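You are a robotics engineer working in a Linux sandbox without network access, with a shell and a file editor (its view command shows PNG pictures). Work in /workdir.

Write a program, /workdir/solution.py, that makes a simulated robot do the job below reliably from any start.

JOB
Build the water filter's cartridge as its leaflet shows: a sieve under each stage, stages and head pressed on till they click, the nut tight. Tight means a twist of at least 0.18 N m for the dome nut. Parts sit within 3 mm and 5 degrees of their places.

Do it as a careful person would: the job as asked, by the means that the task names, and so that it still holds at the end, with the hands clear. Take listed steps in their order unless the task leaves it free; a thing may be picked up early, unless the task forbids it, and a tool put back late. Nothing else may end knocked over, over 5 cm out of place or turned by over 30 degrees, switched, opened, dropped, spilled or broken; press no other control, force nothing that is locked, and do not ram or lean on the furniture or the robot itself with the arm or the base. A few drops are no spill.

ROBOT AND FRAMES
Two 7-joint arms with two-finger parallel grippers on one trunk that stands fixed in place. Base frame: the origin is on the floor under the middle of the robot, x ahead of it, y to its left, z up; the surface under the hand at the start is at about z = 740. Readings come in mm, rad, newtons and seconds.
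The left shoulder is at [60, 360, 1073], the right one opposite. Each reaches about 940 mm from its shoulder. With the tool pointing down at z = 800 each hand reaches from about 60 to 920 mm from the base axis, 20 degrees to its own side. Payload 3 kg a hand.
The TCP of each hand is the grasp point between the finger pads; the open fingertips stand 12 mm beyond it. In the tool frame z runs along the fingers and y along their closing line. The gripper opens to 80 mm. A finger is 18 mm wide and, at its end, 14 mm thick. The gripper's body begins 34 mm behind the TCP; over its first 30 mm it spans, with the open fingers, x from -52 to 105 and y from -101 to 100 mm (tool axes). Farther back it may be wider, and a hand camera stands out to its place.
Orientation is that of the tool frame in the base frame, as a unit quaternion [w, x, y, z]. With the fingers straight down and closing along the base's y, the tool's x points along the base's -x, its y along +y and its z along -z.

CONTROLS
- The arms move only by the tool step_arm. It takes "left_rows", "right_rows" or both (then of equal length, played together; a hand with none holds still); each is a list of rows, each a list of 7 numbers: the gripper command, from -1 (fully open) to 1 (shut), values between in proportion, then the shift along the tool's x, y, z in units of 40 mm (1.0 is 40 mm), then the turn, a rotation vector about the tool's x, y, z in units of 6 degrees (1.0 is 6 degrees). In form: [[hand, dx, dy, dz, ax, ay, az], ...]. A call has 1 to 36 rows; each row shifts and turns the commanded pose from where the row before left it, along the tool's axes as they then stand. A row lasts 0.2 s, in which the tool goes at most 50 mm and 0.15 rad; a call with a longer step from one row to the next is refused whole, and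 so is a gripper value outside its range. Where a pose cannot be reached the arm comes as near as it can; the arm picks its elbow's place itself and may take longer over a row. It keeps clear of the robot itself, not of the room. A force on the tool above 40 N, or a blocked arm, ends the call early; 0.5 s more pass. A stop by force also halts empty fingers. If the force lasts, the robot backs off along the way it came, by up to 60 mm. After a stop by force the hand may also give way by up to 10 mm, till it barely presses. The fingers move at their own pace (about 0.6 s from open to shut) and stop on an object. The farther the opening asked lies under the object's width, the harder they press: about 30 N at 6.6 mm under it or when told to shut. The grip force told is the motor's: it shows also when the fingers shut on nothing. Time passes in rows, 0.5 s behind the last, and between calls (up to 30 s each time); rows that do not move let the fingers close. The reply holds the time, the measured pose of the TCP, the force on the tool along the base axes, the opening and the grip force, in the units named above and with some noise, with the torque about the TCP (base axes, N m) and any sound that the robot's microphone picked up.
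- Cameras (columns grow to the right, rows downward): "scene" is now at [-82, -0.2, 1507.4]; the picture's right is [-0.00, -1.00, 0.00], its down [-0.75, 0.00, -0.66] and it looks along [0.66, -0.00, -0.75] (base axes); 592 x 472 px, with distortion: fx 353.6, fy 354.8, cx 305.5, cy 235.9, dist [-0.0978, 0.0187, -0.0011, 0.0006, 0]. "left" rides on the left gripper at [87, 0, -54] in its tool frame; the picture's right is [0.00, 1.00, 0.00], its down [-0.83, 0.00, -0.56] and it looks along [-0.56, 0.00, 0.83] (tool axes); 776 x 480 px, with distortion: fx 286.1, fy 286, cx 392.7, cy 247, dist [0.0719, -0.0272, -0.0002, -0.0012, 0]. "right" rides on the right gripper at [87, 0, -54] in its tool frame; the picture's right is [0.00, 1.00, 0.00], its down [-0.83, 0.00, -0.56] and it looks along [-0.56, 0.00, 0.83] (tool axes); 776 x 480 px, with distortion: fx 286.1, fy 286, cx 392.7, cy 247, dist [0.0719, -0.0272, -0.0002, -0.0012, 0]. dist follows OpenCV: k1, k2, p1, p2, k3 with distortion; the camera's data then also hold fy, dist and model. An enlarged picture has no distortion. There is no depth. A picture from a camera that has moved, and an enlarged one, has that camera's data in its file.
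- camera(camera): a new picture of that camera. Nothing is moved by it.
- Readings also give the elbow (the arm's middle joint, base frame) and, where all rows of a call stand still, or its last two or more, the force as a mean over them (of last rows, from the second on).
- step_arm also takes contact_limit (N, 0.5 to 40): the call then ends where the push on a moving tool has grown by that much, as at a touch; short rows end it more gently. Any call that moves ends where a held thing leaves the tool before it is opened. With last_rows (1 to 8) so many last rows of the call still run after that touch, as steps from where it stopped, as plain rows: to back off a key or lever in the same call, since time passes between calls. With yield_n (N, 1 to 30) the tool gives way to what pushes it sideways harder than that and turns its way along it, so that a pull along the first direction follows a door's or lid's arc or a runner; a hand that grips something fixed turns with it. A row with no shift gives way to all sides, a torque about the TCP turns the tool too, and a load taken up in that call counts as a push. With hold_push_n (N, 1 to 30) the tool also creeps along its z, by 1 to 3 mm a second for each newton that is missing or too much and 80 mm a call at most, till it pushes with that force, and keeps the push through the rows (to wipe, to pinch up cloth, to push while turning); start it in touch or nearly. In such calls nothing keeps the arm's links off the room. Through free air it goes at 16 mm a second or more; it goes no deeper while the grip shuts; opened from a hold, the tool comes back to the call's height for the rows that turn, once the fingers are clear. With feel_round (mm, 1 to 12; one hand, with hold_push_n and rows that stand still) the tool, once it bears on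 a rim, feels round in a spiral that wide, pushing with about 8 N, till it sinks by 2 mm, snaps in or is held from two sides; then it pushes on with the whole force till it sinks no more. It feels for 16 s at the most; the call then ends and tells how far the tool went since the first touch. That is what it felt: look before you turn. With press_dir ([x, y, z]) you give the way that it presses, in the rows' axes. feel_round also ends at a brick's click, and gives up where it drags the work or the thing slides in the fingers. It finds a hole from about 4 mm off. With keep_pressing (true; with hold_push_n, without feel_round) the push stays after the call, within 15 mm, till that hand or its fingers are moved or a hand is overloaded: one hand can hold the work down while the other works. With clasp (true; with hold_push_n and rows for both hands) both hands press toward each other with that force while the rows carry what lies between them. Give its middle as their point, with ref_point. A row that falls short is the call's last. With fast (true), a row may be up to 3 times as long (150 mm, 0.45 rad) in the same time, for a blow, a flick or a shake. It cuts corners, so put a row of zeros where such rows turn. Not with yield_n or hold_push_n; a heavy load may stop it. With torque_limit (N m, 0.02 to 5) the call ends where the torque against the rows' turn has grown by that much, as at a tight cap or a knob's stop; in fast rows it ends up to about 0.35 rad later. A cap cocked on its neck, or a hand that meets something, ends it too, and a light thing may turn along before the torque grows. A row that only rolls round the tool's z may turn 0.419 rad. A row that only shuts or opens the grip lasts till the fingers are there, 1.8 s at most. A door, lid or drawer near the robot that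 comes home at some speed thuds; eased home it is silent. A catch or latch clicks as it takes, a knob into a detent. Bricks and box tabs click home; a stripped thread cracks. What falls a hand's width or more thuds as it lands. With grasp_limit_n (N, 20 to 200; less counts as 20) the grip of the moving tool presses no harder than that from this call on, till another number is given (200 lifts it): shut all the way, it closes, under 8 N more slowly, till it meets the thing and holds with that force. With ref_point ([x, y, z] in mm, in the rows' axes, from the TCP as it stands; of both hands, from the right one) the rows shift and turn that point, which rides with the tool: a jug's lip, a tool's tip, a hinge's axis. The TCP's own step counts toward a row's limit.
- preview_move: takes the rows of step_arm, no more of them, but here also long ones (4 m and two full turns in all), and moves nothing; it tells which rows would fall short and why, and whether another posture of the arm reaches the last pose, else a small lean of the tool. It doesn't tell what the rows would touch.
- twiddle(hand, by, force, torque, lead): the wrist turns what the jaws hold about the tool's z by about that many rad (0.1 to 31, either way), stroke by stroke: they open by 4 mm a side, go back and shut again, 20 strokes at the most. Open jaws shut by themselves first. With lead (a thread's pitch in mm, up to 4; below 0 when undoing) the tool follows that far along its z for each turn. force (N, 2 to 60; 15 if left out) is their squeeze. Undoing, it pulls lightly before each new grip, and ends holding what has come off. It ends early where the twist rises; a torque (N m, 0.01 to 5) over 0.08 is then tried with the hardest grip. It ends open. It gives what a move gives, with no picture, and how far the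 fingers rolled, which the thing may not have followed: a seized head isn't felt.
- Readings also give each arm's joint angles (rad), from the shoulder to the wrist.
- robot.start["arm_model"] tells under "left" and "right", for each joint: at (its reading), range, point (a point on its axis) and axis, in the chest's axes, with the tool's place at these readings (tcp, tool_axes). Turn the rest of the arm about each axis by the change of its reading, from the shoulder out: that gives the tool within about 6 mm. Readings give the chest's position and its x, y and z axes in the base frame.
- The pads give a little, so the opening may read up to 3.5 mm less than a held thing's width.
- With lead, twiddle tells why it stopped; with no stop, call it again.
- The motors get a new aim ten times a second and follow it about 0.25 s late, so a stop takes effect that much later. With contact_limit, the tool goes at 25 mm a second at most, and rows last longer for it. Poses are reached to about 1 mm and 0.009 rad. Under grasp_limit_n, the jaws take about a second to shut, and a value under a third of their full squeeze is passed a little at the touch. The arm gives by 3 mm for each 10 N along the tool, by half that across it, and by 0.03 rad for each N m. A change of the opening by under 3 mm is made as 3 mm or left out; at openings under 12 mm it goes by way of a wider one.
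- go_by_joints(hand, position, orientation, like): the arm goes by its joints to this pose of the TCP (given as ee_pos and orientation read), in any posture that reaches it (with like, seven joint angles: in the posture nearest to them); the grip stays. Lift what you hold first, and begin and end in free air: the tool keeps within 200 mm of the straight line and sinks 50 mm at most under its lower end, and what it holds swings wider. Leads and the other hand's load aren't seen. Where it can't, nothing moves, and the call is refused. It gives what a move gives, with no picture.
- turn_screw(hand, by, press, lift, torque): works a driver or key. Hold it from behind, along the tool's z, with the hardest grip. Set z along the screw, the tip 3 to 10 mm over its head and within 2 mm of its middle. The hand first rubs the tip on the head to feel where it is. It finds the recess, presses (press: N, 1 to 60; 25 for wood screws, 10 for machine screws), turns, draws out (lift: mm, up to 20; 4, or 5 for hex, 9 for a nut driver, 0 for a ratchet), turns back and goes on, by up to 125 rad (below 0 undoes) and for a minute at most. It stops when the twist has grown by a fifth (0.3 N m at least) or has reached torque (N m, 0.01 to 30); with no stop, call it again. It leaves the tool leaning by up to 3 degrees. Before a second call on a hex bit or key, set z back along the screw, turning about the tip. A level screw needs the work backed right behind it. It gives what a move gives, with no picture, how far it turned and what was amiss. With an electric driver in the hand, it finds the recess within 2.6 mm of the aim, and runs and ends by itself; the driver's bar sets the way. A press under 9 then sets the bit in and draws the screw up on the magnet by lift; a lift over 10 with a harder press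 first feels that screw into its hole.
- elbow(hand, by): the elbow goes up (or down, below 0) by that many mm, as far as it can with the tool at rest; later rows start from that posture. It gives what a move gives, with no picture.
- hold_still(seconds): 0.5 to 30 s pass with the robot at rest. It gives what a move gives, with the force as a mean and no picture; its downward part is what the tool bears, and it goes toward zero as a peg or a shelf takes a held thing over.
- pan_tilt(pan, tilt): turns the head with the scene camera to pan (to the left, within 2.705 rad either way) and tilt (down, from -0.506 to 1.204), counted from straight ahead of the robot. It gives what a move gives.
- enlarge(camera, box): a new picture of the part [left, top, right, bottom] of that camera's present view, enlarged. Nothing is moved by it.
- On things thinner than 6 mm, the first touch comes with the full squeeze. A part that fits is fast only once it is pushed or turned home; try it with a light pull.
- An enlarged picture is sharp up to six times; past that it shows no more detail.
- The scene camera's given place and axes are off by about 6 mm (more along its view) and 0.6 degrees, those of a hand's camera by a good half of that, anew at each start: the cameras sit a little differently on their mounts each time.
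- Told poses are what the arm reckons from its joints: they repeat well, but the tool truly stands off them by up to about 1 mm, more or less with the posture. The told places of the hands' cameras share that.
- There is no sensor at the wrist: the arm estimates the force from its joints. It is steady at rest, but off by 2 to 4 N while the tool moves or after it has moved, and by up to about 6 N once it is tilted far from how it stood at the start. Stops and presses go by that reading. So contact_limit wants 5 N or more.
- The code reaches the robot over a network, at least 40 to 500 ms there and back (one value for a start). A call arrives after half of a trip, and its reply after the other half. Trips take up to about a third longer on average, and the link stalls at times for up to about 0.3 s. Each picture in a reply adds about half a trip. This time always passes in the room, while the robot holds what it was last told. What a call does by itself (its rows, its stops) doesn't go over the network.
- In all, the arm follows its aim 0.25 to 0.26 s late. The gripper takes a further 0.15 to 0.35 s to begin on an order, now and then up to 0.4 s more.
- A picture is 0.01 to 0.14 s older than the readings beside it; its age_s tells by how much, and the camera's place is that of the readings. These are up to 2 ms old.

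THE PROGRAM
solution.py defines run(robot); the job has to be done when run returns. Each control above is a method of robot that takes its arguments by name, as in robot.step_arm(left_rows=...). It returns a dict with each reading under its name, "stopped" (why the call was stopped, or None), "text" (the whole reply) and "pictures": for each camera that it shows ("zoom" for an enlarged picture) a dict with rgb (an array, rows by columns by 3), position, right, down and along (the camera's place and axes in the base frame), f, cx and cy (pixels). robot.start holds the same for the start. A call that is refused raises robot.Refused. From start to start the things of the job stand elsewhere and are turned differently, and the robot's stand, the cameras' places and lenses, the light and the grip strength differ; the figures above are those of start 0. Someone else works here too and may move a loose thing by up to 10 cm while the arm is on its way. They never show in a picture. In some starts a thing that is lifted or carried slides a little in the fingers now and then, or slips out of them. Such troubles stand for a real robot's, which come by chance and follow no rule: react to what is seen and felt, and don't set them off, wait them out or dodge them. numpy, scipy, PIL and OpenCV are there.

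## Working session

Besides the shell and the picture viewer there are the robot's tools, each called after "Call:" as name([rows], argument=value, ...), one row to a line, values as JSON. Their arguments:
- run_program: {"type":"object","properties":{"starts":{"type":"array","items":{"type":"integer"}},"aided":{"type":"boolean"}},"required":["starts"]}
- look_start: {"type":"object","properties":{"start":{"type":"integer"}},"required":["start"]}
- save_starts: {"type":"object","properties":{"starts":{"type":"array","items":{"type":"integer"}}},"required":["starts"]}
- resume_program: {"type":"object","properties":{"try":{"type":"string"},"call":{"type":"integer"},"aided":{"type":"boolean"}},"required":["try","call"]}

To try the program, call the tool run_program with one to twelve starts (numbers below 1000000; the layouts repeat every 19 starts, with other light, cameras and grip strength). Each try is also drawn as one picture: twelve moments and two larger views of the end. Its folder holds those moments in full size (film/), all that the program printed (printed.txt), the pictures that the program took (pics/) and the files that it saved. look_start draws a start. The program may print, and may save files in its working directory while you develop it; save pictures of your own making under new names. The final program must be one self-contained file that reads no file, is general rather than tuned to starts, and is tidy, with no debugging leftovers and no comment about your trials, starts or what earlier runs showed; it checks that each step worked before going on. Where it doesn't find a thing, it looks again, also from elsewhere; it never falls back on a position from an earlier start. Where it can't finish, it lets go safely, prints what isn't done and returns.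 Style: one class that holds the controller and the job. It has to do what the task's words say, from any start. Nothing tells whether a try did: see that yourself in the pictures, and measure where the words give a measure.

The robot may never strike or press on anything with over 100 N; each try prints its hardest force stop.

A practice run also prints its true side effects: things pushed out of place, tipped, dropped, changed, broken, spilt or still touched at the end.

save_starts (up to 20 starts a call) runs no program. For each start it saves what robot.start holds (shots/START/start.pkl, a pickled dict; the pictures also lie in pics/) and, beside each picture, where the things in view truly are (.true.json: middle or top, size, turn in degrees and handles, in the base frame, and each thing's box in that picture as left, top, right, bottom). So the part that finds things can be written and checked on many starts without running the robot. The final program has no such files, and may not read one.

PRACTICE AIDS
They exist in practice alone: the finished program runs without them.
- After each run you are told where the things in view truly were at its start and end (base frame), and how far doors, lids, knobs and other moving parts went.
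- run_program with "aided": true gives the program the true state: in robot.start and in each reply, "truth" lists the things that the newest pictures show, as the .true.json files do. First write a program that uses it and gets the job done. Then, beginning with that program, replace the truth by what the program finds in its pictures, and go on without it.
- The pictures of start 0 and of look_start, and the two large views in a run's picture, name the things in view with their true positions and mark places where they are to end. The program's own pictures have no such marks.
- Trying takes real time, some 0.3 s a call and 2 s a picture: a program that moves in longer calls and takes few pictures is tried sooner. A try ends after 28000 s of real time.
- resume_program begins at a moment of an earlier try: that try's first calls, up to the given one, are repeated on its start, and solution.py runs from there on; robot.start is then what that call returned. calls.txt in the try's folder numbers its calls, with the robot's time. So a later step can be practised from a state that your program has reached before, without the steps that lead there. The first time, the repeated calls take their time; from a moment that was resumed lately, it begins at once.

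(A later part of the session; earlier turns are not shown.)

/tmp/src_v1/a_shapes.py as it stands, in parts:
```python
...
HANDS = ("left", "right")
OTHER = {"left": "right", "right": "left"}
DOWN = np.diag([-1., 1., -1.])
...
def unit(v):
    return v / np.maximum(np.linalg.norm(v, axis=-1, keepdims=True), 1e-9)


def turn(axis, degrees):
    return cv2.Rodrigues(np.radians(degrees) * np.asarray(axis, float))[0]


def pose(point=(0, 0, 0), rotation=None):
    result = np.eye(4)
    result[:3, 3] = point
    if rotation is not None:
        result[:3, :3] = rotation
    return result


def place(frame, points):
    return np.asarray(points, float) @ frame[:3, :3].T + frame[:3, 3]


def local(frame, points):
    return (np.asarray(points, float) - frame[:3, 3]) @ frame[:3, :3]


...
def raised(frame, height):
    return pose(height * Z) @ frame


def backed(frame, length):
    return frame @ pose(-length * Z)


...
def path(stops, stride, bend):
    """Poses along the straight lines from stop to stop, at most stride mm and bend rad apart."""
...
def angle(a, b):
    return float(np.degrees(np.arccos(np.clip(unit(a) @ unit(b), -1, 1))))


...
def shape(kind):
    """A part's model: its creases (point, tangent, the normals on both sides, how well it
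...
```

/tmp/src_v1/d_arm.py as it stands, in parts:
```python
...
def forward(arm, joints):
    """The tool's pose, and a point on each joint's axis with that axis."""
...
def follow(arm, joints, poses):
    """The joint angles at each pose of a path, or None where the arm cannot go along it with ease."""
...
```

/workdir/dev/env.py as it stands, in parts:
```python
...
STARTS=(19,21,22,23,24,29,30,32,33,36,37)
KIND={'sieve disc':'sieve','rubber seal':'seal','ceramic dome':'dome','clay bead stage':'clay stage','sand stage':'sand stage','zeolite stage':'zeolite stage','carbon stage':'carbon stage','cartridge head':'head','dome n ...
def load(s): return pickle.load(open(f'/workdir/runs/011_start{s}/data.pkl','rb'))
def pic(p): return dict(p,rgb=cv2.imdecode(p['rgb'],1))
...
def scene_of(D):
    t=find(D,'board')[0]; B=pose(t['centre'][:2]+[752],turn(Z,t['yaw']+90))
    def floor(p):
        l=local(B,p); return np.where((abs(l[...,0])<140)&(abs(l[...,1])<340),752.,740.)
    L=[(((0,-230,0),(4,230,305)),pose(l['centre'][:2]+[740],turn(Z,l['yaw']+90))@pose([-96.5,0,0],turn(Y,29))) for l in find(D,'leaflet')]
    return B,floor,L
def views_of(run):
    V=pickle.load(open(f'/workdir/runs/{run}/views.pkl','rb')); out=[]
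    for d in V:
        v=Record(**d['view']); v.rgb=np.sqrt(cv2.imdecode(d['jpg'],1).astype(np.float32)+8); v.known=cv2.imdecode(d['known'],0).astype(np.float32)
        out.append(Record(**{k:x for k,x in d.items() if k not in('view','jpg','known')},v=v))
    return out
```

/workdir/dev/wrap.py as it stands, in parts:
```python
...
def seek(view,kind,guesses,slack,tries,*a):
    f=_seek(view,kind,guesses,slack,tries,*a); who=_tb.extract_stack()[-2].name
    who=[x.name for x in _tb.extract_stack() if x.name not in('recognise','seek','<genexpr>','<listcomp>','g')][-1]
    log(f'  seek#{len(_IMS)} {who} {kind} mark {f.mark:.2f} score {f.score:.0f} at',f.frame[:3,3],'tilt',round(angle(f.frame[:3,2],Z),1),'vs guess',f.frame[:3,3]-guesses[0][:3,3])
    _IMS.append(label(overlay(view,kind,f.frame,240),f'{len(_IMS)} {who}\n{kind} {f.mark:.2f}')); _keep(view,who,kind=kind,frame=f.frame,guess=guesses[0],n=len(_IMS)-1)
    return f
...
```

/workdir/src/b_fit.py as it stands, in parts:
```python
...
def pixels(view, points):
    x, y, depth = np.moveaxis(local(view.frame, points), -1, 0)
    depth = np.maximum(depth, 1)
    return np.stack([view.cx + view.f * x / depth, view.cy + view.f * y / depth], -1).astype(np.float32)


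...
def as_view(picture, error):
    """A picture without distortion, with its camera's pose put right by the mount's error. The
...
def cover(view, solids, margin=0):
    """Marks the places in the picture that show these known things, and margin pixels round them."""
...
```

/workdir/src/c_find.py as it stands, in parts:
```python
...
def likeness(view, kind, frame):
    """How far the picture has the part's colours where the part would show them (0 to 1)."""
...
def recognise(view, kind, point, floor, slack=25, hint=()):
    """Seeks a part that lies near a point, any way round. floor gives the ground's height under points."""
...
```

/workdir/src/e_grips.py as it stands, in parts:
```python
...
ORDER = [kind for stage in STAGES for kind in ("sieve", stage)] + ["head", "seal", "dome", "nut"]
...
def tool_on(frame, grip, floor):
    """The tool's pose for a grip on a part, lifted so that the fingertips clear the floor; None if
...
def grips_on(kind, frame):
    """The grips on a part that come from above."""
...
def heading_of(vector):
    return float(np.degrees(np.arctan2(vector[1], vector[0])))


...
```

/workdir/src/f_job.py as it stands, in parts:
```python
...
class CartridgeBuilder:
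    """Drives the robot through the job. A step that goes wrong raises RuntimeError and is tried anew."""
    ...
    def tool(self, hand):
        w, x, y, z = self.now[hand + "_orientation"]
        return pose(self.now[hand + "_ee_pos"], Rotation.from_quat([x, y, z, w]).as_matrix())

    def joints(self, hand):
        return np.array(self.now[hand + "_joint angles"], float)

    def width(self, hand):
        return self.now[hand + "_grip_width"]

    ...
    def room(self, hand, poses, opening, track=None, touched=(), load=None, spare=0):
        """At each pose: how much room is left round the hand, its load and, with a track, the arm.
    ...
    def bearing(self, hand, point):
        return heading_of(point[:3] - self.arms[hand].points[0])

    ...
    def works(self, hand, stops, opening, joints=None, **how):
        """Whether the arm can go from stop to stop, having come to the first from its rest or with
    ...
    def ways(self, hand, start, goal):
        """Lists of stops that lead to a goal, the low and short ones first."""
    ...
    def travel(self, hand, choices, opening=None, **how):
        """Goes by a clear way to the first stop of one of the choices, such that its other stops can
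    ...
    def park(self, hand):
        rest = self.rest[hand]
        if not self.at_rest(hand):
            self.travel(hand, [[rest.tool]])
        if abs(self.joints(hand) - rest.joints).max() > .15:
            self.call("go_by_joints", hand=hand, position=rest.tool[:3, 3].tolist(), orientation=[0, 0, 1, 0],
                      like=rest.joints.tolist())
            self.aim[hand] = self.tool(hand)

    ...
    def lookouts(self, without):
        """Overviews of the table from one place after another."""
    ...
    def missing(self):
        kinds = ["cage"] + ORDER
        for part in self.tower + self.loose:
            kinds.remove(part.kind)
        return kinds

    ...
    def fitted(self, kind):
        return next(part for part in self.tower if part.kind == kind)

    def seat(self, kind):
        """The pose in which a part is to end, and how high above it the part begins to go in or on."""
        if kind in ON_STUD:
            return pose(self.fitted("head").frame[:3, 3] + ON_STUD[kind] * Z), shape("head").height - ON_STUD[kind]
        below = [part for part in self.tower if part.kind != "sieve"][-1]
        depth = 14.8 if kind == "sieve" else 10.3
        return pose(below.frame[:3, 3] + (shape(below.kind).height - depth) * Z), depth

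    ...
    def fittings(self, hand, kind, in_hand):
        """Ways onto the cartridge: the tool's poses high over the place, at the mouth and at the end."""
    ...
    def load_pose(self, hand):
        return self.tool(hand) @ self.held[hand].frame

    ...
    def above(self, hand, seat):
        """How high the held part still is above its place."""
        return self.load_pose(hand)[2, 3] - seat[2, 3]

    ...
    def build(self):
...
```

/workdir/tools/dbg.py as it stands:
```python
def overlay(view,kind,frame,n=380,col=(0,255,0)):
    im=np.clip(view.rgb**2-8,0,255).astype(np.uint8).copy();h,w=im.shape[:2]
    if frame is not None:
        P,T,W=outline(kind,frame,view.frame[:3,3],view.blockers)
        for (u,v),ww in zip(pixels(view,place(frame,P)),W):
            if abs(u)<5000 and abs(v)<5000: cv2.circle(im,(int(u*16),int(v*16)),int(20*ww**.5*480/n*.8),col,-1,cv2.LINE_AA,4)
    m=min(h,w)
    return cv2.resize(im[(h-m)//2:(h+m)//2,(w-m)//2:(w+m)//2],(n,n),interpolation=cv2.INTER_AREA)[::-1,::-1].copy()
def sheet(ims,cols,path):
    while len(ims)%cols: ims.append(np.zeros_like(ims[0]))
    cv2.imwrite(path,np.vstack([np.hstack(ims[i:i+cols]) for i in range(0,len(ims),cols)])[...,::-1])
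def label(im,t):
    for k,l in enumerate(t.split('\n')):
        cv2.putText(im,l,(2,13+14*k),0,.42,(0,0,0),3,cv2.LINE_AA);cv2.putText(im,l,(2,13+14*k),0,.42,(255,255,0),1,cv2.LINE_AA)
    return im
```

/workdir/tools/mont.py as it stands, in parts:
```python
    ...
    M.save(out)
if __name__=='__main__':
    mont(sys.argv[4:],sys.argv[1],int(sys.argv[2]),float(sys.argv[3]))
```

```bash
cd /workdir && cut -c1-170 runs/020_start20/log.txt | sed -n 1,75p
```

```text
[525s c264]     step r 5  [ 661.9  -84.4 1121.4] F [0.5 0.  0.1] Mz 0.08 0.13 w 33.3 0  
[529s c265]     step r 11  [ 403.7 -451.4 1102.9] F [ 0.2 -1.5  1.1] Mz -0.04 0.15 w 33.3 0  
[529s c265] slip_on seal
[529s c267] pick seal
[529s c267]  plan seal right spin 15 lean 0 slope 1 heading 15 tilt None spare 0 0.0s
[532s c268]     step r 9  [ 563.9 -212.7  833.5] F [ 0.2 -0.2  1. ] Mz 0.07 0.2 w 59.4 0  
[532s c269]   seek#0 inspect seal mark 0.80 score 1780 at [ 566.  -212.2  760.2] tilt 0.9 vs guess [0.1 0.2 0.9]
[535s c270]     step r 1  [ 564.1 -213.   808.1] F [1.4 0.6 0.7] Mz 0.13 0.24 w 59.4 0  
[537s c271]     step r 7 {'contact_limit': 9} [ 564.8 -213.2  773.4] F [0.2 0.4 2.1] Mz 0.05 0.3 w 59.4 0  
[538s c272]     step r 1  [ 564.7 -213.3  773.6] F [0.  0.4 1.9] Mz 0.03 0.3 w 33.3 32  
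[540s c273]     step r 5  [ 565.  -213.2  828.8] F [1.4 0.4 1.4] Mz 0.04 0.25 w 33.3 32  
[544s c274]     step r 16  [ 660.5  -85.3 1088.2] F [-0.7 -0.2  1.1] Mz 0.11 0.15 w 33.3 32  
[544s c275]  tower#1 head [661.  -84.4 946.5] 0.71
[544s c276]   conf#2 <genexpr> seal mark 0.81 at [ 663.7  -83.6 1073.5] tilt 0.7 vs guess [ 1.7  1.  -0.8] 0
[544s c276]   conf#3 <genexpr> seal mark 0.80 at [ 667.1  -82.1 1070.5] tilt 1.5 vs guess [ 5.1  2.5 -3.8] 2
[544s c276]   conf#4 <genexpr> seal mark 0.68 at [ 671.1  -80.2 1066.7] tilt 4.9 vs guess [ 9.1  4.4 -7.6] 6
[544s c276]  load [-3.9  0.2 14.5] axis [0.012, -0.0, -1.0]
[547s c277]     step r 3  [ 658.5  -85.9 1058. ] F [0.8 0.1 2. ] Mz 0.12 0.17 w 33.3 32  
[548s c278]     step r 5 {'contact_limit': 7} [ 658.3  -86.  1045.7] F [ 1.5 -0.2  2.1] Mz 0.11 0.05 w 33.3 32  
[549s c279]     step r 1  [ 657.4  -85.7 1046. ] F [2.  0.2 1.1] Mz 0.13 0.13 w 33.3 32  
[550s c280]     step r 1  [ 658.4  -87.  1045.9] F [1.6 0.6 1.5] Mz 0.13 0.08 w 33.3 32  
[550s c281]     step r 1  [ 657.5  -85.6 1046.1] F [ 1.5 -0.3  1.4] Mz 0.11 0.07 w 33.3 32  
[551s c282]     step r 1  [ 657.5  -85.6 1046.1] F [ 1.5 -0.4  1.4] Mz 0.14 0.08 w 33.3 32  
[556s c283]     step r 19 {'contact_limit': 24} [ 658.2  -85.5 1015.8] F [ 2.3  0.5 14.2] Mz 0.12 0.33 w 38.0 32  
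[557s c284]     step r 1  [ 658.4  -85.5 1015.8] F [0.9 0.1 2.5] Mz 0.1 0.28 w 59.7 0  
[559s c285]     step r 5  [ 657.2  -86.6 1063.2] F [ 0.7 -0.1  0.4] Mz 0.05 -0.02 w 59.7 0  
[559s c285] push_down right
[562s c286]     step r 14  [ 660.6  -84.3 1048.1] F [-0.5  0.8  2.2] Mz 0.07 0.74 w 19.8 0  
[563s c287]     step r 1  [ 660.7  -85.3 1048.2] F [-0.9  1.5  2.2] Mz 0.06 0.52 w 19.8 0  
[564s c288]     step r 1  [ 661.   -83.8 1048.2] F [-1.  1.  2.] Mz 0.06 0.4 w 19.8 0  
[564s c289]     step r 1  [ 661.   -83.9 1048.2] F [-0.8  0.9  2. ] Mz 0.07 0.42 w 19.8 0  
[565s c290]     step r 1  [ 661.   -83.9 1048.3] F [-0.7  1.   2.1] Mz 0.05 0.42 w 19.8 0  
[566s c291]     step r 1  [ 661.8  -85.4 1048.1] F [-1.2  1.3  2. ] Mz 0.08 0.52 w 19.8 0  
[572s c292]     step r 28 {'contact_limit': 28} [662.2 -85.1 986. ] F [-2.2  1.5  4.9] Mz 0.02 0.38 w 19.8 0  stopped in row 27 (right hand): touch
[574s c293]     step r 7  [ 660.6  -84.6 1048.1] F [-2.2  1.4 -0.7] Mz 0.05 0.15 w 19.8 0  
[574s c293] check_top seal
[578s c294]     step r 17  [ 661.2  -84.3 1058.6] F [ 0.6 -0.6  1.3] Mz 0.05 0.21 w 59.7 0  
[578s c295]  tower#5 head [661.1 -84.3 946.6] 0.72
[578s c296]   conf#6 is_seated seal mark 0.74 at [660.4 -85.  971.7] tilt 1.0 vs guess [-0.7 -0.6  0. ] 1
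[578s c296] DONE slip_on seal
[583s c297]     step r 11  [ 403.  -450.9 1102.8] F [-0.4 -0.4  0.8] Mz 0.05 0.22 w 59.7 0  
[583s c297] lay_in dome
[583s c299] pick dome
[583s c299]  plan dome right spin 45 lean -5 slope 5 heading 45 tilt None spare 0 0.4s
[587s c300]     step r 11  [ 737.9 -242.5  831.6] F [-0.3 -0.3  0.9] Mz 0.14 0.26 w 79.9 0  
[587s c301]   seek#7 inspect dome mark 0.81 score 3293 at [ 742.4 -237.5  751.7] tilt 0.7 vs guess [-0.3  0.4  0.6]
[590s c302]     step r 1  [ 738.5 -240.5  808.1] F [ 0.3 -1.2  1.9] Mz 0.05 0.13 w 79.9 0  
[592s c303]     step r 7 {'contact_limit': 9} [ 739.8 -239.2  772.2] F [ 0.8 -1.2  3. ] Mz 0.12 0.16 w 79.9 0  
[593s c304]     step r 1  [ 739.7 -239.2  772.1] F [ 0.6 -1.1  3.1] Mz 0.1 0.19 w 56.8 32  
[596s c305]     step r 5  [ 740.3 -237.8  827.4] F [ 0.7 -0.3 -0.3] Mz 0.17 0.15 w 56.8 32  
[599s c306]     step r 16  [ 658.2  -84.6 1094.4] F [-0.4 -1.3 -0.1] Mz 0.02 0.03 w 56.8 32  
[599s c307]  tower#8 head [661.2 -84.4 946.6] 0.71
[599s c308]   conf#9 <genexpr> dome mark 0.68 at [ 660.9  -83.8 1074.3] tilt 1.6 vs guess [ 0.1 -0.6  0.3] 1
[599s c308]  load [-1.7 -0.6 20.2] axis [-0.078, 0.005, -0.997]
[602s c309]     step r 3  [ 658.5  -85.8 1063.2] F [0.3 0.3 2. ] Mz 0.01 0.05 w 56.8 32  
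[604s c310]     step r 5 {'contact_limit': 7} [ 657.8  -85.3 1050.4] F [ 0.1 -0.6  1. ] Mz 0.02 0.21 w 56.8 33  
[610s c311]     step r 29 {'contact_limit': 7} [656.6 -85.4 996.5] F [ 1.1 -1.8  2.1] Mz 0.02 0.19 w 56.8 33  stopped in row 29 (right hand): touch
[612s c312]     step r 1  [655.9 -85.2 996.9] F [ 0.9 -1.4  1.8] Mz 0.01 0.37 w 77.9 0  
[613s c313]     step r 5  [ 656.4  -85.7 1051.9] F [ 0.4 -0.3 -0.7] Mz 0.02 -0.03 w 77.9 0  
[613s c314]   conf#10 is_seated dome mark 0.80 at [659.8 -84.4 976.1] tilt 0.6 vs guess [-1.4  0.  -0.5] 1
[613s c314] DONE lay_in dome
[616s c315]     step r 10  [ 401.4 -451.4 1103.8] F [1.1 0.9 2.4] Mz 0.17 0.02 w 77.9 0  
[616s c315] start_nut nut
[616s c317] pick nut
[616s c317] !! plan no hand can take the nut
[616s c317] check_top nut
[620s c318]     step r 10  [ 660.2  -85.9 1082.7] F [0.8 0.2 0.9] Mz 0.16 0.01 w 60.1 0  
[620s c319]  tower#11 dome [660.  -84.4 976.3] 0.66
[620s c320]   seek#12 check_top nut mark 0.17 score 126 at [ 618.4  -86.8 1045. ] tilt 89.7 vs guess [-41.7  -2.4  23.5]
[620s c321]   seek#13 check_top nut mark 0.37 score 166 at [ 653.6  -84.5 1036.6] tilt 6.9 vs guess [-6.4 -0.1  7.3]
[630s c322]     step r 10  [ 401.2 -451.5 1104.1] F [-0.1 -0.1  2.1] Mz 0.07 0.09 w 60.1 0  
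[630s c322] start_nut nut
[630s c324] survey
[634s c325]     step l 9  [ 599.9  154.7 1151.6] F [-0.1 -1.4 -1.5] Mz 0.04 0.24 w 79.9 0  
[636s c326]     step r 6  [ 599.8 -327.7 1152.6] F [ 1.9  0.8 -0.3] Mz 0.02 0.29 w 79.9 0  
```

View /workdir/runs/020_start20/sheet0.jpg

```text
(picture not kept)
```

```bash
cd /workdir && cat >> dev/env.py <<'EOF'
def at_rest_now(b):
    now={}
    for h in HANDS:
        r=b.rest[h]; x,y,z,w=Rotation.from_matrix(r.tool[:3,:3]).as_quat()
        now.update({h+'_ee_pos':r.tool[:3,3],h+'_orientation':[w,x,y,z],h+'_joint angles':r.joints,h+'_grip_width':80})
    return now
def builder_of(run,key):
    S=pickle.load(open(f'/workdir/runs/{run}/state.pkl','rb'))
    b=CartridgeBuilder.__new__(CartridgeBuilder); b.tried=[]
    for k,v in S[key].items(): setattr(b,k,pickle.loads(v))
    b.now=at_rest_now(b); return b
EOF
cat > /tmp/t.py <<'EOF'
exec(open('/workdir/dev/env.py').read())
b=builder_of('020_start20',314)
part=b.loose[0]; print(part.kind,part.frame, b.leaflets[1][1][:3,3])
for g in grips_on('nut',part.frame):
    t=tool_on(part.frame,g,b.floor)
    if g.lean in(0,20,-20): print(g.spin,g.lean,None if t is None else (t[:3,3],b.room('right',[t],g.opening,touched=[part]),b.works('right',[backed(t,60),t],g.opening,touched=[part])))
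    if t is not None and g.final:
        ih=np.linalg.inv(t)@part.frame; print(ih)
        for w in list(b.fittings('right','nut',ih))[:6]:
            print(b.room('right',w,25,touched=[part]+b.tower), b.works('right',w,25,touched=[part]+b.tower))
EOF
OMP_NUM_THREADS=1 python3 /tmp/t.py
```

```text
nut [[   0.96    0.3    -0.01  747.59]
 [  -0.3     0.96    0.01 -455.19]
 [   0.02   -0.      1.    739.32]
 [   0.      0.      0.      1.  ]] [ 813.26 -327.1   740.  ]
0 0 None
180 0 None
90 -20 None
90 0 (array([ 747.37, -455.08,  754.82]), array([-23.04]), False)
90 20 (array([ 747.78, -453.77,  756.89]), array([-29.05]), False)
270 -20 (array([ 747.78, -453.77,  756.89]), array([-29.05]), False)
270 0 (array([ 747.37, -455.08,  754.82]), array([-23.04]), False)
270 20 None
```

```bash
cd /workdir && cat > /tmp/t.py <<'EOF'
exec(open('/workdir/dev/env.py').read())
b=builder_of('020_start20',314)
part=b.loose[0]; print(b.board[0],b.board[1][:3,3],heading_of(b.board[1][:3,0]),local(b.board[1],part.frame[:3,3]))
print(local(pose([660,-82,752],turn(Z,-6)),part.frame[:3,3]))
for s in range(19):
    T=json.load(open(glob.glob(f'shots/{s}/pics/*scene*.true.json')[0]))
    if s==0: print(str(T)[:700])
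EOF
OMP_NUM_THREADS=1 python3 /tmp/t.py; ls dev tools
```

```text
((np.float64(-140.21926879882812), np.float64(-340.6339111328125), -12), (np.float64(140.21926879882812), np.float64(340.6339111328125), 0)) [660.56 -85.86 752.  ] -5.0131072998046875 [ 118.97 -360.31  -12.68]
[ 126.12 -361.99  -12.68]
{'time_s': 0.0, 'things': [{'name': 'sieve disc', 'centre': [528.0, 190.0, 758.0], 'size': [48.0, 48.0, 13.0], 'yaw': 51.0, 'tilt': 0, 'foot_top_z': [752.0, 765.0], 'box': [227, 245, 245, 259]}, {'name': 'sieve disc', 'centre': [621.0, 235.0, 758.0], 'size': [48.0, 48.0, 13.0], 'yaw': -84.0, 'tilt': 0, 'foot_top_z': [752.0, 765.0], 'box': [217, 221, 234, 233]}, {'name': 'sieve disc', 'centre': [418.0, 145.0, 747.0], 'size': [48.0, 48.0, 13.0], 'yaw': -149.0, 'tilt': 0, 'foot_top_z': [740.0, 753.0], 'box': [239, 281, 258, 297]}, {'name': 'sieve disc', 'centre': [505.0, 289.0, 758.0], 'size': [48.0, 48.0, 13.0], 'yaw': 154.0, 'tilt': 0, 'foot_top_z': [752.0, 765.0], 'box': [190, 252, 208, 266]
dev:
col.pkl
env.py
err.pkl
resume.py
t_dim.py
t_rec.py
wrap.py

tools:
base.py
dbg.py
err6.py
g1.py
g2.py
g3.py
geo.py
meas.py
mont.py
t1.py
x2.py
x3.py
xp.py
```

```bash
cd /workdir && cat > /tmp/t.py <<'EOF'
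exec(open('/workdir/dev/env.py').read())
b=builder_of('020_start20',314)
V=[v for v in views_of('020_start20') if v.tag=='hunt'][0]; v=V.v
im=np.clip(v.rgb**2-8,0,255).astype(np.uint8).copy()
lo,hi=b.board[0]
for B,col in((b.board[1],(255,0,0)),(pose([660,-82,752],turn(Z,-6)),(0,255,0))):
    P=np.array([[140,y,0] for y in range(-340,-200,5)]+[[x,-340,0] for x in range(0,140,5)])
    for u in pixels(v,place(B,P)): cv2.circle(im,tuple(int(a) for a in u),2,col,-1)
cv2.imwrite('/tmp/a.jpg',im[::-1,::-1,::-1]); print(v.frame[:3,3],V.frame[:3,3])
for s in range(19):
    T=json.load(open(glob.glob(f'shots/{s}/pics/*scene*.true.json')[0]))['things']
    print([(t['size'],t['yaw']) for t in T if 'board' in t['name']],end='')
EOF
OMP_NUM_THREADS=1 python3 /tmp/t.py
```

```text
[ 540.05 -328.9  1234.33] [ 747.87 -455.32  738.43]
[([680.0, 280.0, 20.0], -84.0)][([680.0, 280.0, 20.0], -95.0)][([680.0, 280.0, 20.0], -87.0)][([680.0, 280.0, 20.0], -87.0)][([680.0, 280.0, 20.0], -94.0)][([680.0, 280.0, 20.0], -91.0)][([680.0, 280.0, 20.0], -92.0)][([680.0, 280.0, 20.0], -85.0)][([680.0, 280.0, 20.0], -86.0)][([680.0, 280.0, 20.0], -95.0)][([680.0, 280.0, 20.0], -90.0)][([680.0, 280.0, 20.0], -88.0)][([680.0, 280.0, 20.0], -96.0)][([680.0, 280.0, 20.0], -96.0)][([680.0, 280.0, 20.0], -91.0)][([680.0, 280.0, 20.0], -83.0)][([680.0, 280.0, 20.0], -91.0)][([680.0, 280.0, 20.0], -86.0)][([680.0, 280.0, 20.0], -96.0)]
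```

View /tmp/a.jpg

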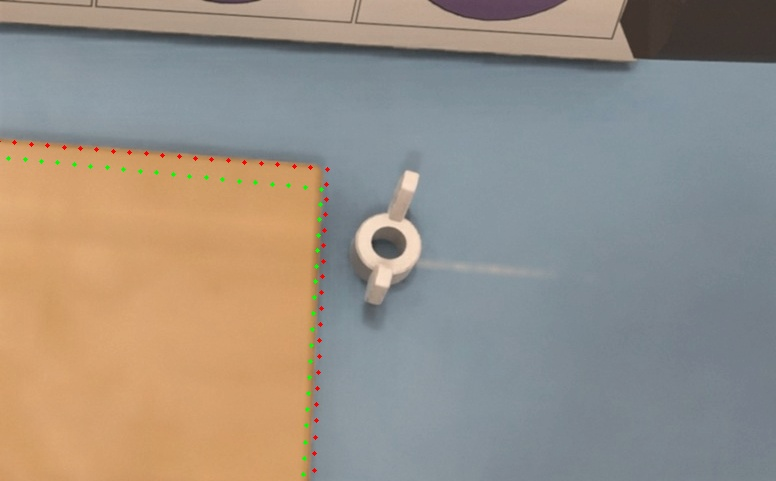

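```bash
cd /workdir && cat dev/t_rec.py | head -40; cat > /tmp/t.py <<'EOF'
import json,glob
for s in (13,17):
    T={}
    for f in glob.glob(f'shots/{s}/pics/*.true.json'):
        for t in json.load(open(f))['things']: T[(t['name'],tuple(t['centre']))]=t
    for t in T.values():
        if t['tilt']: print(s,{k:v for k,v in t.items() if k!='box'})
EOF
python3 /tmp/t.py; ls /tmp/*.pkl
```

```text
exec(open('/workdir/dev/env.py').read())
cv2.setNumThreads(1)
E=pickle.load(open('dev/err.pkl','rb'))
ims=[];rng=np.random.default_rng(0);St={};bad=[]
for s in STARTS[int(sys.argv[1])::2]:
    D=load(s); B,floor,L=scene_of(D)
    for t,h,p in D['parts']:
        k=KIND[t['name']]; v=as_view(pic(p),E[s,h]); t0=time.time()
        pt=np.array(t['centre'])+np.r_[rng.normal(0,5,2),0]
        cover(v,L); F,q=recognise(v,k,pt,floor)
        e=place(F,shape(k).middle)-t['centre']; te=angle(F[:3,2],Z)-t['tilt']
        St.setdefault(k,[]).append([e[2],abs(te),q,likeness(v,k,F),time.time()-t0])
        if np.linalg.norm(e)>6 or abs(te)>5 or q<.55:
            print(s,k,t['tilt'],e,round(te),round(q,2)); ims.append(label(overlay(v,k,F,300),f'{s} {k} {q:.2f} {te:.0f} {e[2]:.0f}'))
for k,v in St.items(): print(k,np.min(v,0),np.median(v,0),np.max(v,0))
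if ims: sheet(ims,6,f'view/a{sys.argv[1]}.png')
13 {'name': 'sieve disc', 'centre': [571.0, 313.0, 757.0], 'size': [48.0, 48.0, 13.0], 'yaw': 106.0, 'tilt': 29, 'foot_top_z': [736.0, 778.0]}
13 {'name': 'clay bead stage', 'centre': [699.0, -357.0, 769.0], 'size': [58.0, 58.0, 46.0], 'yaw': 60.0, 'tilt': 17, 'foot_top_z': [736.0, 802.0]}
13 {'name': 'sand stage', 'centre': [668.0, 401.0, 768.0], 'size': [58.0, 58.0, 46.0], 'yaw': -177.0, 'tilt': 90, 'foot_top_z': [734.0, 803.0]}
13 {'name': 'cartridge head', 'centre': [469.0, -116.0, 760.0], 'size': [58.0, 58.0, 83.0], 'yaw': -175.0, 'tilt': 113, 'foot_top_z': [712.0, 808.0]}
17 {'name': 'sieve disc', 'centre': [527.0, 174.0, 753.0], 'size': [48.0, 48.0, 13.0], 'yaw': -133.0, 'tilt': 17, 'foot_top_z': [737.0, 769.0]}
17 {'name': 'sand stage', 'centre': [636.0, 305.0, 770.0], 'size': [58.0, 58.0, 46.0], 'yaw': -106.0, 'tilt': 24, 'foot_top_z': [734.0, 806.0]}
17 {'name': 'cartridge head', 'centre': [480.0, 93.0, 760.0], 'size': [58.0, 58.0, 83.0], 'yaw': -178.0, 'tilt': 113, 'foot_top_z': [717.0, 803.0]}
17 {'name': 'dome nut', 'centre': [887.0, -192.0, 749.0], 'size': [42.0, 20.0, 21.0], 'yaw': -94.0, 'tilt': 111, 'foot_top_z': [733.0, 765.0]}ls: cannot access '/tmp/*.pkl': No such file or directory
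```

```bash
cd /workdir && cat > dev/mk_layouts.py <<'EOF'
exec(open('/workdir/dev/env.py').read())
cv2.setNumThreads(1)
E=pickle.load(open('dev/err.pkl','rb')); out={}
for lay in range(19):
    T={}
    for f in glob.glob(f'shots/{lay}/pics/*.true.json'):
        for t in json.load(open(f))['things']: T[(t['name'],tuple(t['centre']))]=t
    s=[s for s in STARTS if s%19==lay]; D=load(s[0]) if s else None
    if D:
        for t in D['truth']:
            if not any(k[0]==t['name'] and np.linalg.norm(np.subtract(k[1],t['centre']))<15 for k in T): T[(t['name'],tuple(t['centre']))]=t
    T=list(T.values()); B,floor,L=scene_of({'truth':T}); parts=[]
    for t in T:
        if t['name'] not in KIND: continue
        k=KIND[t['name']]; c=np.array(t['centre']); R=turn(Z,t['yaw'])
        if t['tilt']>3:
            m=[(h,p) for u,h,p in (D['parts'] if D else []) if u['name']==t['name'] and np.linalg.norm(c-u['centre'])<15]
            if m:
                v=as_view(pic(m[0][1]),E[s[0],m[0][0]]); cover(v,L); f=recognise(v,k,c,floor); R=f.frame[:3,:3]
                if abs(angle(R[:,2],Z)-t['tilt'])>5 or f.mark<.5: print('?',lay,k,t['tilt'],angle(R[:,2],Z),f.mark)
            else:
                l=local(B,c); o=B[:3,:3]@(X*np.sign(l[0]) if abs(abs(l[0])-140)<abs(abs(l[1])-340) else Y*np.sign(l[1]))
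                R=turn(np.cross(Z,o),t['tilt'])@R; print('approx',lay,k,t['tilt'],l)
        F=pose(c-R@shape(k).middle,R); P=place(F,shape(k).hull); gap=np.min(P[:,2]-floor(P))
        if k!='seal' and abs(gap)<4: F=raised(F,-gap)
        parts.append((k,F))
    print(lay,len(parts),len(L)); out[lay]=(parts,B,[l[1] for l in L])
pickle.dump(out,open('dev/layouts.pkl','wb'))
EOF
OMP_NUM_THREADS=1 python3 dev/mk_layouts.py | tr '\n' ';'
```

```text
0 13 2;1 13 1;? 2 nut 124 16.11950700269215 0.34614010991324;2 13 1;3 13 2;? 4 head 113 113.66108949930108 0.4197640869148314;4 13 2;5 13 2;6 13 2;approx 7 dome 19 [ -23.23 -357.33   18.  ];7 13 1;8 13 1;9 13 0;10 13 2;11 13 2;approx 12 carbon stage 17 [ 59.26 364.19  17.  ];12 13 1;13 13 1;14 13 2;15 13 2;approx 16 carbon stage 22 [ 87.77 357.59  18.  ];16 13 1;17 13 2;18 13 1;
```

```bash
cd /workdir && cat > /tmp/t.py <<'EOF'
exec(open('/workdir/dev/env.py').read())
E=pickle.load(open('dev/err.pkl','rb')); ims=[]
for s,name in((21,'dome nut'),(23,'cartridge head'),(23,'dome nut'),(29,'dome nut'),(36,'dome nut')):
    D=load(s); B,floor,L=scene_of(D)
    for t,h,p in D['parts']:
        if t['name']==name:
            k=KIND[name]; v=as_view(pic(p),E[s,h]); cover(v,L); f=recognise(v,k,np.array(t['centre']),floor)
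            print(s,t['centre'],t['yaw'],t['tilt'],local(B,t['centre']),v.frame[:3,3],round(f.mark,2),round(likeness(v,k,f.frame),2),angle(f.frame[:3,2],Z))
            ims.append(label(overlay(v,k,f.frame,300),f'{s} {f.mark:.2f}'))
sheet(ims,5,'/tmp/a.jpg')
EOF
OMP_NUM_THREADS=1 python3 /tmp/t.py
```

```text
21 [856.0, -528.0, 748.0] 37.0 124 [ 159.28 -361.83   -4.  ] [ 594.03 -279.   1232.61] 0.35 0.66 16.11950700269215
23 [389.0, -287.0, 760.0] 76.0 113 [-240.82 -240.38    8.  ] [ 593.49 -281.91 1232.62] 0.42 0.73 113.66108949930108
23 [456.0, -288.0, 748.0] -138.0 124 [-173.91 -236.71   -4.  ] [ 593.49 -281.91 1232.62] 0.66 0.86 123.2608651217668
29 [601.0, -366.0, 748.0] -10.0 124 [ -31. -380.   -4.] [ 597.64 -278.24 1230.19] 0.69 0.91 123.68613684110461
36 [887.0, -192.0, 749.0] -94.0 111 [ 172.44 -157.41   -3.  ] [ 600.33 -279.59 1230.73] 0.68 0.87 112.84011356886545
```

View /tmp/a.jpg

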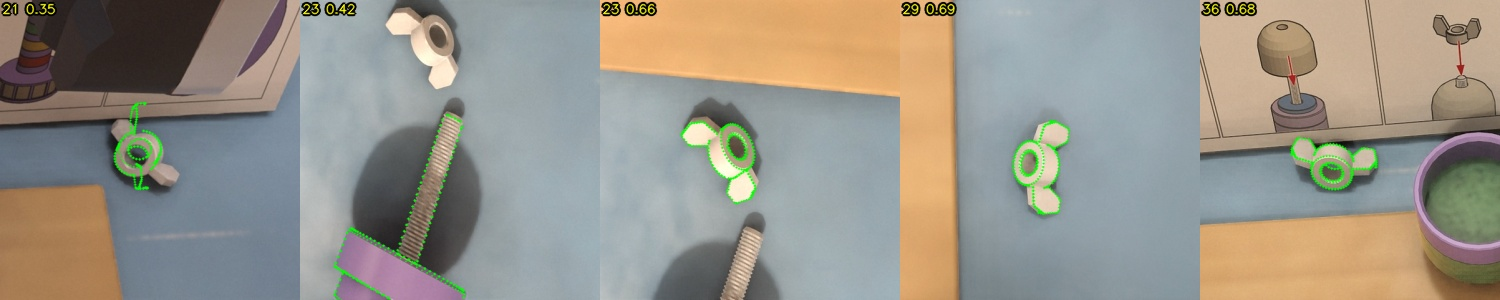

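```bash
cd /workdir && cat > /tmp/t.py <<'EOF'
exec(open('/workdir/dev/env.py').read())
E=pickle.load(open('dev/err.pkl','rb')); out=pickle.load(open('dev/layouts.pkl','rb'))
D=load(21); B,floor,L=scene_of(D)
for t,h,p in D['parts']:
    if t['name']=='dome nut':
        v=as_view(pic(p),E[21,h]); cover(v,L); c=np.array(t['centre'])
        for R in (turn(Z,37)@turn(X,124),turn(Z,37)@turn(X,-124)):
            F=pose(c-R@shape('nut').middle,R); f=seek(v,'nut',[F],10,1); print(f.mark,f.score,angle(f.frame[:3,2],Z),f.frame[:3,3])
            if f.mark>.4 and angle(f.frame[:3,2],Z)>100: best=F
        f=recognise(v,'nut',c,floor); print(f.mark,f.score)
        v.known[:]=0; f=recognise(v,'nut',c,floor); print(f.mark,f.score,angle(f.frame[:3,2],Z))
P=place(best,shape('nut').hull); best=raised(best,-np.min(P[:,2]-floor(P)))
out[2]=([(k,best if k=='nut' else F) for k,F in out[2][0]],)+out[2][1:]
for lay,(parts,B,L) in out.items():
    for side in(1,-1):
        if not any(side*local(B,l[:3,3])[1]>0 for l in L): L.append(B@pose([168,side*235,-12],turn(Y,29)))
    print(lay,[local(B,l[:3,3])[:2].round() for l in L],end='; ')
pickle.dump(out,open('dev/layouts.pkl','wb'))
EOF
OMP_NUM_THREADS=1 python3 /tmp/t.py
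```

```text
0.6802485084394735 1289.9815848472879 124.51262215606532 [ 848.41 -521.86  755.34]
0.3146117113160934 197.48296715627538 126.06130488612224 [ 866.99 -522.54  760.23]
0.34614010991324 254.2345671573276
0.34614010991324 254.2345671573276 16.11950700269215
0 [array([177., 226.]), array([ 178., -224.])]; 1 [array([ 182., -226.]), array([168., 235.])]; 2 [array([176., 227.]), array([ 168., -235.])]; 3 [array([180., 223.]), array([ 175., -228.])]; 4 [array([179., 223.]), array([ 172., -249.])]; 5 [array([ 177., -225.]), array([179., 224.])]; 6 [array([ 177., -227.]), array([179., 224.])]; 7 [array([176., 226.]), array([ 168., -235.])]; 8 [array([ 172., -214.]), array([168., 235.])]; 9 [array([168., 235.]), array([ 168., -235.])]; 10 [array([ 182., -249.]), array([178., 225.])]; 11 [array([ 179., -223.]), array([176., 227.])]; 12 [array([ 178., -223.]), array([168., 235.])]; 13 [array([ 178., -223.]), array([168., 235.])]; 14 [array([ 176., -218.]), array([179., 223.])]; 15 [array([ 163., -252.]), array([177., 224.])]; 16 [array([ 185., -232.]), array([168., 235.])]; 17 [array([ 186., -224.]), array([177., 225.])]; 18 [array([ 183., -257.]), array([168., 235.])]; 
```

```bash
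cd /workdir && cat > dev/sim.py <<'EOF'
# kinematic dry run of the whole job: sim.py [layouts] ; env SHAKE=n moves parts at random
exec(open('/workdir/dev/env.py').read())
import os,copy
cv2.setNumThreads(1)
LAY=pickle.load(open('/workdir/dev/layouts.pkl','rb'))
class Fake:
    class Refused(Exception): pass
    def __init__(s,n): s.start=pickle.load(open(f'/workdir/shots/{n}/start.pkl','rb'))
class Dry(CartridgeBuilder):
    def set(s,h,j):
        T=forward(s.arms[h],j)[0]; x,y,z,w=Rotation.from_matrix(T[:3,:3]).as_quat()
        s.now=dict(s.now,**{h+'_ee_pos':T[:3,3],h+'_orientation':[w,x,y,z],h+'_joint angles':j})
    def call(s,control,**k):
        assert control=='go_by_joints'; s.set(k['hand'],np.array(k['like'])); s.note('gbj')
    def note(s,t): s.notes.append(t)
    def move(s,h,*stops,stride=40,bend=.14,**lim):
        if len(stops)==1 and stride==1.5 and not lim: return False
        poses=path([s.aim[h],*stops],25,.14); arm=s.arms[h]
        tr=follow(arm,s.joints(h),poses)
        if not tr: s.note(f'!short({[x.name for x in __import__("traceback").extract_stack()][-3]})'); return True
        s.set(h,tr[-1]); s.aim[h]=poses[-1]; s.rows+=len(poses)
        s.now[h+'_grip_width']=s.opening[h] or s.shut[h]
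        return False
    def grip(s,h,o):
        if o==0: s.shut[h]=s.next_width
        super().grip(h,o)
    def plan(s,part):
        t=time.time(); p=super().plan(part); s.next_width=p.grip.width; s.last=p
        if p.tilt is not None or p.grip.slope>12 or p.how['spare']<0 or time.time()-t>4 or s.verbose:
            s.note(f"{part.kind.split()[0]}:{p.hand[0]} w{p.grip.width:.0f} o{p.grip.opening:.0f} lean{p.grip.lean} sl{p.grip.slope:.0f} tilt{p.tilt} sp{p.how['spare']} {time.time()-t:.0f}s")
        return p
    def hold_head(s,h): s.next_width=57; super().hold_head(h); s.next_width=19
    def sink(s,h,depth,force,stride=2):
        if s.held[h]: depth=min(depth,s.above(h,s.seat(s.held[h].kind)[0])); s.clicks+=force>25
        else: depth=min(depth,s.aim[h][2,3]-s.seat('seal')[0][2,3]-15)
        s.move(h,raised(s.aim[h],-depth))
    def inspect(s,h,part):
        cam=s.cameras[h]; cam.frame=s.tool(h)@cam.at; m=place(part.frame,shape(part.kind).middle); at=pixels(cam,m)
        if not(np.all(at>20) and np.all(at<cam.size-20)): s.note('!unseen')
        hull=place(part.frame,shape(part.kind).hull); gap=np.min(hull[:,2]-s.floor(hull))
        if part.kind!='seal' and gap>.5: part.frame=raised(part.frame,-gap)
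    def set_down(s,h):
        part=s.held[h]; s.drop=None; super().set_down(h); F=s.drop
        if angle(F[:3,2],Z)>{'nut':40,'head':50,'sieve':70}.get(part.kind,45):
            tilt={'nut':124,'head':113,'sieve':150}.get(part.kind,90); ax=unit(np.cross(Z,F[:3,2])); m=place(F,shape(part.kind).middle)
            R=turn(ax,tilt-angle(F[:3,2],Z))@F[:3,:3]; F=pose(m-R@shape(part.kind).middle,R); hull=place(F,shape(part.kind).hull)
            part.frame=raised(F,-np.min(hull[:,2]-s.floor(hull))); s.note('lies')
    def let_go(s,h,o):
        if s.held[h]: s.drop=s.load_pose(h)
        super().let_go(h,o)
    def see_load(s,h): pass
    def fit_tower(s,h): s.tower_lost=False; return True
    def is_seated(s,h,k): return True
    def overview(s,w): return []
    def drop_gone(s,v): pass
    def survey(s,n):
        for k,F in s.parts:
            if k in s.missing() and k not in [p.kind for p in s.tower] and not any(p.frame is F for p in s.loose) and not s.used.get(id(F)): s.loose.append(Record(kind=k,frame=F))
        for h in HANDS: s.park(h)
    def pick(s,part):
        F=part.frame; r=super().pick(part); s.used[id(F)]=F; s.parts=[p for p in s.parts if p[1] is not F]; s.used={}; return r
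    def see_nut(s,h):
        nut=s.fitted('nut'); s.left-=.75; nut.frame[2,3]=s.seat('nut')[0][2,3]+max(s.left,0); return max(s.left,0)
    def twist(s,h): return .4*(s.left<=0 and s.opening[h]==0)
    def get_bearings(s):
        s.table=np.array([[330,-760],[1000,-760],[1000,760],[330,760]],np.float32)[:,None]
        s.board=(((-142,-342,-12),(142,342,0)),s.B); s.leaflets=[(((0,-260,-5),(60,260,305)),l) for l in s.L]
        s.tower=[Record(kind='cage',frame=pose(s.B[:3,3]))]; s.tower_lost=False
        for _ in s.lookouts([]): pass
        for h in HANDS:
            s.park(OTHER[h]); top=place(s.tower[0].frame,55*Z); b=s.bearing(h,top)
            for heading,seen in ((-70,(20,-80,135)),(0,(0,0,105)),(70,(20,80,135))):
                s.travel(h,([pose(top,turn(Z,b)@turn(Y,l)@turn(Z,heading)@DOWN)@pose(np.negative(seen))] for l in(0,-15,-30,-45)),80)
        s.park(HANDS[-1]); next(s.lookouts([])); s.survey(ORDER)
    def persist(s,step,*kind):
        t=time.time(); r=super().persist(step,*kind)
        if time.time()-t>25: s.note(f'slow {kind} {time.time()-t:.0f}')
        return r
    def check_top(s,kind):
        if kind=='seal' and s.pushed: return super().check_top(kind)
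        return False
    def push_down(s,h): super().push_down(h); s.pushed=True
def dry(n,parts=None,verbose=False):
    b=Dry(Fake(n)); b.parts,b.B,b.L=copy.deepcopy(LAY[n]); b.parts=[p for p in (parts or b.parts) if p[0]!='cage']
    b.notes=[]; b.rows=0; b.shut={}; b.used={}; b.left=8; b.verbose=verbose; b.pushed=False
    for h in HANDS: b.set(h,b.joints(h)); b.aim[h]=b.tool(h)
    global print
    old=print; print=lambda *a: b.note('['+' '.join(map(str,a))[:70]+']')
    t=time.time()
    try: b.build()
    finally: print=old
    notes=[x for i,x in enumerate(b.notes) if x!='gbj' and x not in b.notes[max(0,i-3):i]]
    print(n,f'{time.time()-t:.0f}s rows {b.rows} gbj {b.notes.count("gbj")}',' | '.join(notes).replace('[The cartridge is built.]','OK'),flush=True); return b
if __name__=='__main__':
    for n in sys.argv[1:]: dry(int(n))
EOF
export OMP_NUM_THREADS=1; (python3 dev/sim.py 0 2 4 6 8 10 12 14 16 18 > /tmp/a.txt 2>&1 &) ; timeout 560 python3 dev/sim.py 1 3 5 7 9 11 13 15 17 2>&1 | cut -c1-600; cut -c1-600 /tmp/a.txt
```

```text
1 7s rows 1105 gbj 4 [Setback: no hand can take the nut.] | [Not done: fitting the nut, tightening the nut]
3 9s rows 2021 gbj 6 sieve:l w11 o33 lean0 sl31 tiltNone sp0 0s | head:r w10 o32 lean-75 sl41 tilt20 sp0 3s | OK
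5 5s rows 1900 gbj 8 dome:r w58 o80 lean0 sl13 tiltNone sp0 0s | OK
7 6s rows 1908 gbj 4 dome:r w58 o80 lean0 sl19 tiltNone sp0 0s | OK
9 9s rows 853 gbj 4 sieve:l w11 o33 lean0 sl0 tilt0 sp0 2s | [Setback: there is no clear way for the right arm.] | [Not done: fitting the carbon stage, fitting the head, fitting the seal]
11 54s rows 1004 gbj 5 clay:r w58 o80 lean0 sl18 tiltNone sp0 0s | dome:l w58 o80 lean15 sl15 tilt0 sp-4 6s | [Setback: there is no clear way for the left arm.] | slow ('dome',) 50 | [Not done: fitting the dome, fitting the nut, tightening the nut]
13 11s rows 2064 gbj 10 clay:r w58 o80 lean0 sl17 tiltNone sp0 0s | sand:l w58 o80 lean-35 sl56 tiltNone sp0 0s | sieve:l w11 o33 lean0 sl29 tiltNone sp0 0s | head:r w10 o32 lean-60 sl53 tilt20 sp0 4s | dome:r w58 o80 lean-15 sl15 tiltNone sp0 1s | OK
15 6s rows 1920 gbj 7 OK
17 8s rows 1218 gbj 6 sand:l w58 o80 lean0 sl24 tiltNone sp0 0s | sieve:l w11 o33 lean0 sl16 tiltNone sp0 0s | head:l w10 o32 lean-65 sl47 tilt10 sp0 3s | [Setback: no hand can take the nut.] | [Not done: fitting the nut, tightening the nut]
0 27s rows 834 gbj 5 head:r w10 o32 lean85 sl28 tilt20 sp0 3s | [Setback: there is no clear way for the right arm.] | [Not done: fitting the head, fitting the seal, fitting the dome, fittin]
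2 8s rows 1065 gbj 3 [Setback: no hand can take the nut.] | [Not done: fitting the nut, tightening the nut]
4 10s rows 1170 gbj 5 head:r w10 o32 lean90 sl24 tilt20 sp0 4s | [Setback: no hand can take the nut.] | [Not done: fitting the nut, tightening the nut]
6 27s rows 1004 gbj 5 [Setback: there is no clear way for the right arm.] | [Not done: fitting the dome, fitting the nut, tightening the nut]
8 6s rows 1958 gbj 6 OK
10 9s rows 1227 gbj 5 nut:r w42 o64 lean-75 sl49 tilt40 sp0 1s | lies | [Setback: there is no clear way for the right arm.] | [Not done: fitting the nut, tightening the nut, clearing the hands]
12 6s rows 1984 gbj 9 sieve:r w11 o33 lean0 sl0 tilt0 sp-4 0s | carbon:l w58 o80 lean0 sl17 tiltNone sp0 0s | OK
14 10s rows 2024 gbj 9 carbon:l w58 o80 lean-35 sl55 tiltNone sp0 0s | head:r w10 o32 lean75 sl26 tilt10 sp0 3s | OK
16 6s rows 1914 gbj 7 carbon:l w58 o80 lean0 sl22 tiltNone sp0 0s | nut:r w42 o64 lean25 sl25 tilt0 sp0 0s | OK
```

```bash
cd /workdir && cat > /tmp/t.py <<'EOF'
__name__='x'
exec(open('/workdir/dev/sim.py').read())
import traceback
tv=CartridgeBuilder.travel
class Stop(Exception): pass
def travel(s,hand,choices,opening=None,**how):
    choices=list(choices)
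    try: return tv(s,hand,choices,opening,**how)
    except RuntimeError:
        P=__builtins__.print
        P('FAIL in',[x.name for x in traceback.extract_stack()][-2],'held',s.held[hand] and s.held[hand].kind,'tool',s.tool(hand)[:3,3],'head',round(heading_of(s.tool(hand)[:3,1])-90),'z',s.tool(hand)[:3,2],'j',s.joints(hand),'tower',s.tower[-1].frame[:3,3])
        op=s.width(hand) if opening is None else opening; start=s.tool(hand); load=s.held[hand]
        ok=[c for c in choices if s.works(hand,c,op,**how)]; P(len(choices),len(ok))
        for stops in ok[:2]:
            P(' goal',stops[0][:3,3],round(heading_of(stops[0][:3,1])-90),stops[0][:3,2]); r=[]
            for way in s.ways(hand,start,stops[0]):
                poses=[start]+path([start]+way,30,.2); tr=follow(s.arms[hand],s.joints(hand),poses)
                if not tr:
                    k=next(k for k in range(1,len(poses)+1) if not follow(s.arms[hand],s.joints(hand),poses[:k])); r.append(f'ik{k}/{len(poses)}')
                elif not s.works(hand,stops,op,tr[-1],**how): r.append('end')
                else:
                    room=s.room(hand,poses,op,tr,load=load); r.append(f'{room.min():.0f}@{room.argmin()}/{len(poses)}({room[0]:.0f},{room[-1]:.0f})')
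            P('  ',*r)
        raise Stop
Dry.travel=travel
for n in sys.argv[1:]:
    try: dry(int(n))
    except Stop: pass
EOF
OMP_NUM_THREADS=1 python3 /tmp/t.py 9 11 0 6 10 2>&1 | cut -c1-260; python3 -c "
import pickle;print(pickle.load(open('/workdir/shots/0/start.pkl','rb'))['arm_model']['right']['range'])"
```

```text
FAIL in pick held None tool [ 399.51 -449.28 1099.57] head 0 z [-0.  0. -1.] j [-0.14 -0.65 -0.1   2.6  -0.07  1.19 -0.2 ] tower [ 694.  -133.   907.8]
1 1
 goal [760. -24. 848.] 15 [ 0.  0. -1.]
   -12@17/22(330,26) ik21/30 ik22/31 ik23/32 ik22/34 ik23/35 ik24/36
FAIL in pick held None tool [ 399.99  450.   1100.  ] head 0 z [-0.  0. -1.] j [-0.12 -0.65 -0.12  2.6  -0.08  1.19 -0.19] tower [667.  -64.  972.5]
1 1
 goal [768.44   2.   831.82] -180 [ 0.26 -0.   -0.97]
   ik14/23 ik14/31 end end ik16/36 end end
FAIL in pick held None tool [ 399.34 -449.57 1099.77] head 0 z [-0.  0. -1.] j [-0.03 -0.66 -0.2   2.6  -0.13  1.19 -0.14] tower [654.   27.  912.3]
1 1
 goal [ 707.97 -140.47  824.84] -172 [-0.46 -0.07 -0.89]
   ik11/19 ik12/28 ik23/34 ik21/32 ik14/32 ik24/38 ik22/36
FAIL in pick held None tool [ 399.43 -449.43 1099.77] head 0 z [-0.  0. -1.] j [-0.12 -0.65 -0.12  2.6  -0.08  1.19 -0.19] tower [635.  -38.  972.5]
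1 1
 goal [ 750.38 -136.56  833.03] -150 [ 0.15  0.09 -0.98]
   ik15/20 ik14/27 end end ik16/32 end end
FAIL in park held None tool [ 577.73 -266.34  823.5 ] head -256 z [-0.14  0.56 -0.82] j [-0.91  0.73  0.93  2.21  0.02  0.64 -1.9 ] tower [632.   14.  977.5]
1 1
 goal [ 400. -450. 1100.] 0 [ 0.  0. -1.]
   ik6/14 ik19/22 ik24/25 ik22/24 ik22/26 ik26/29 ik24/28
[[-2.86234, 2.86234], [-1.72788, 1.72788], [-2.86234, 2.86234], [0.10472, 3.03687], [-2.86234, 2.86234], [-0.57596, 3.12414], [-3.64774, 2.07694]]
```

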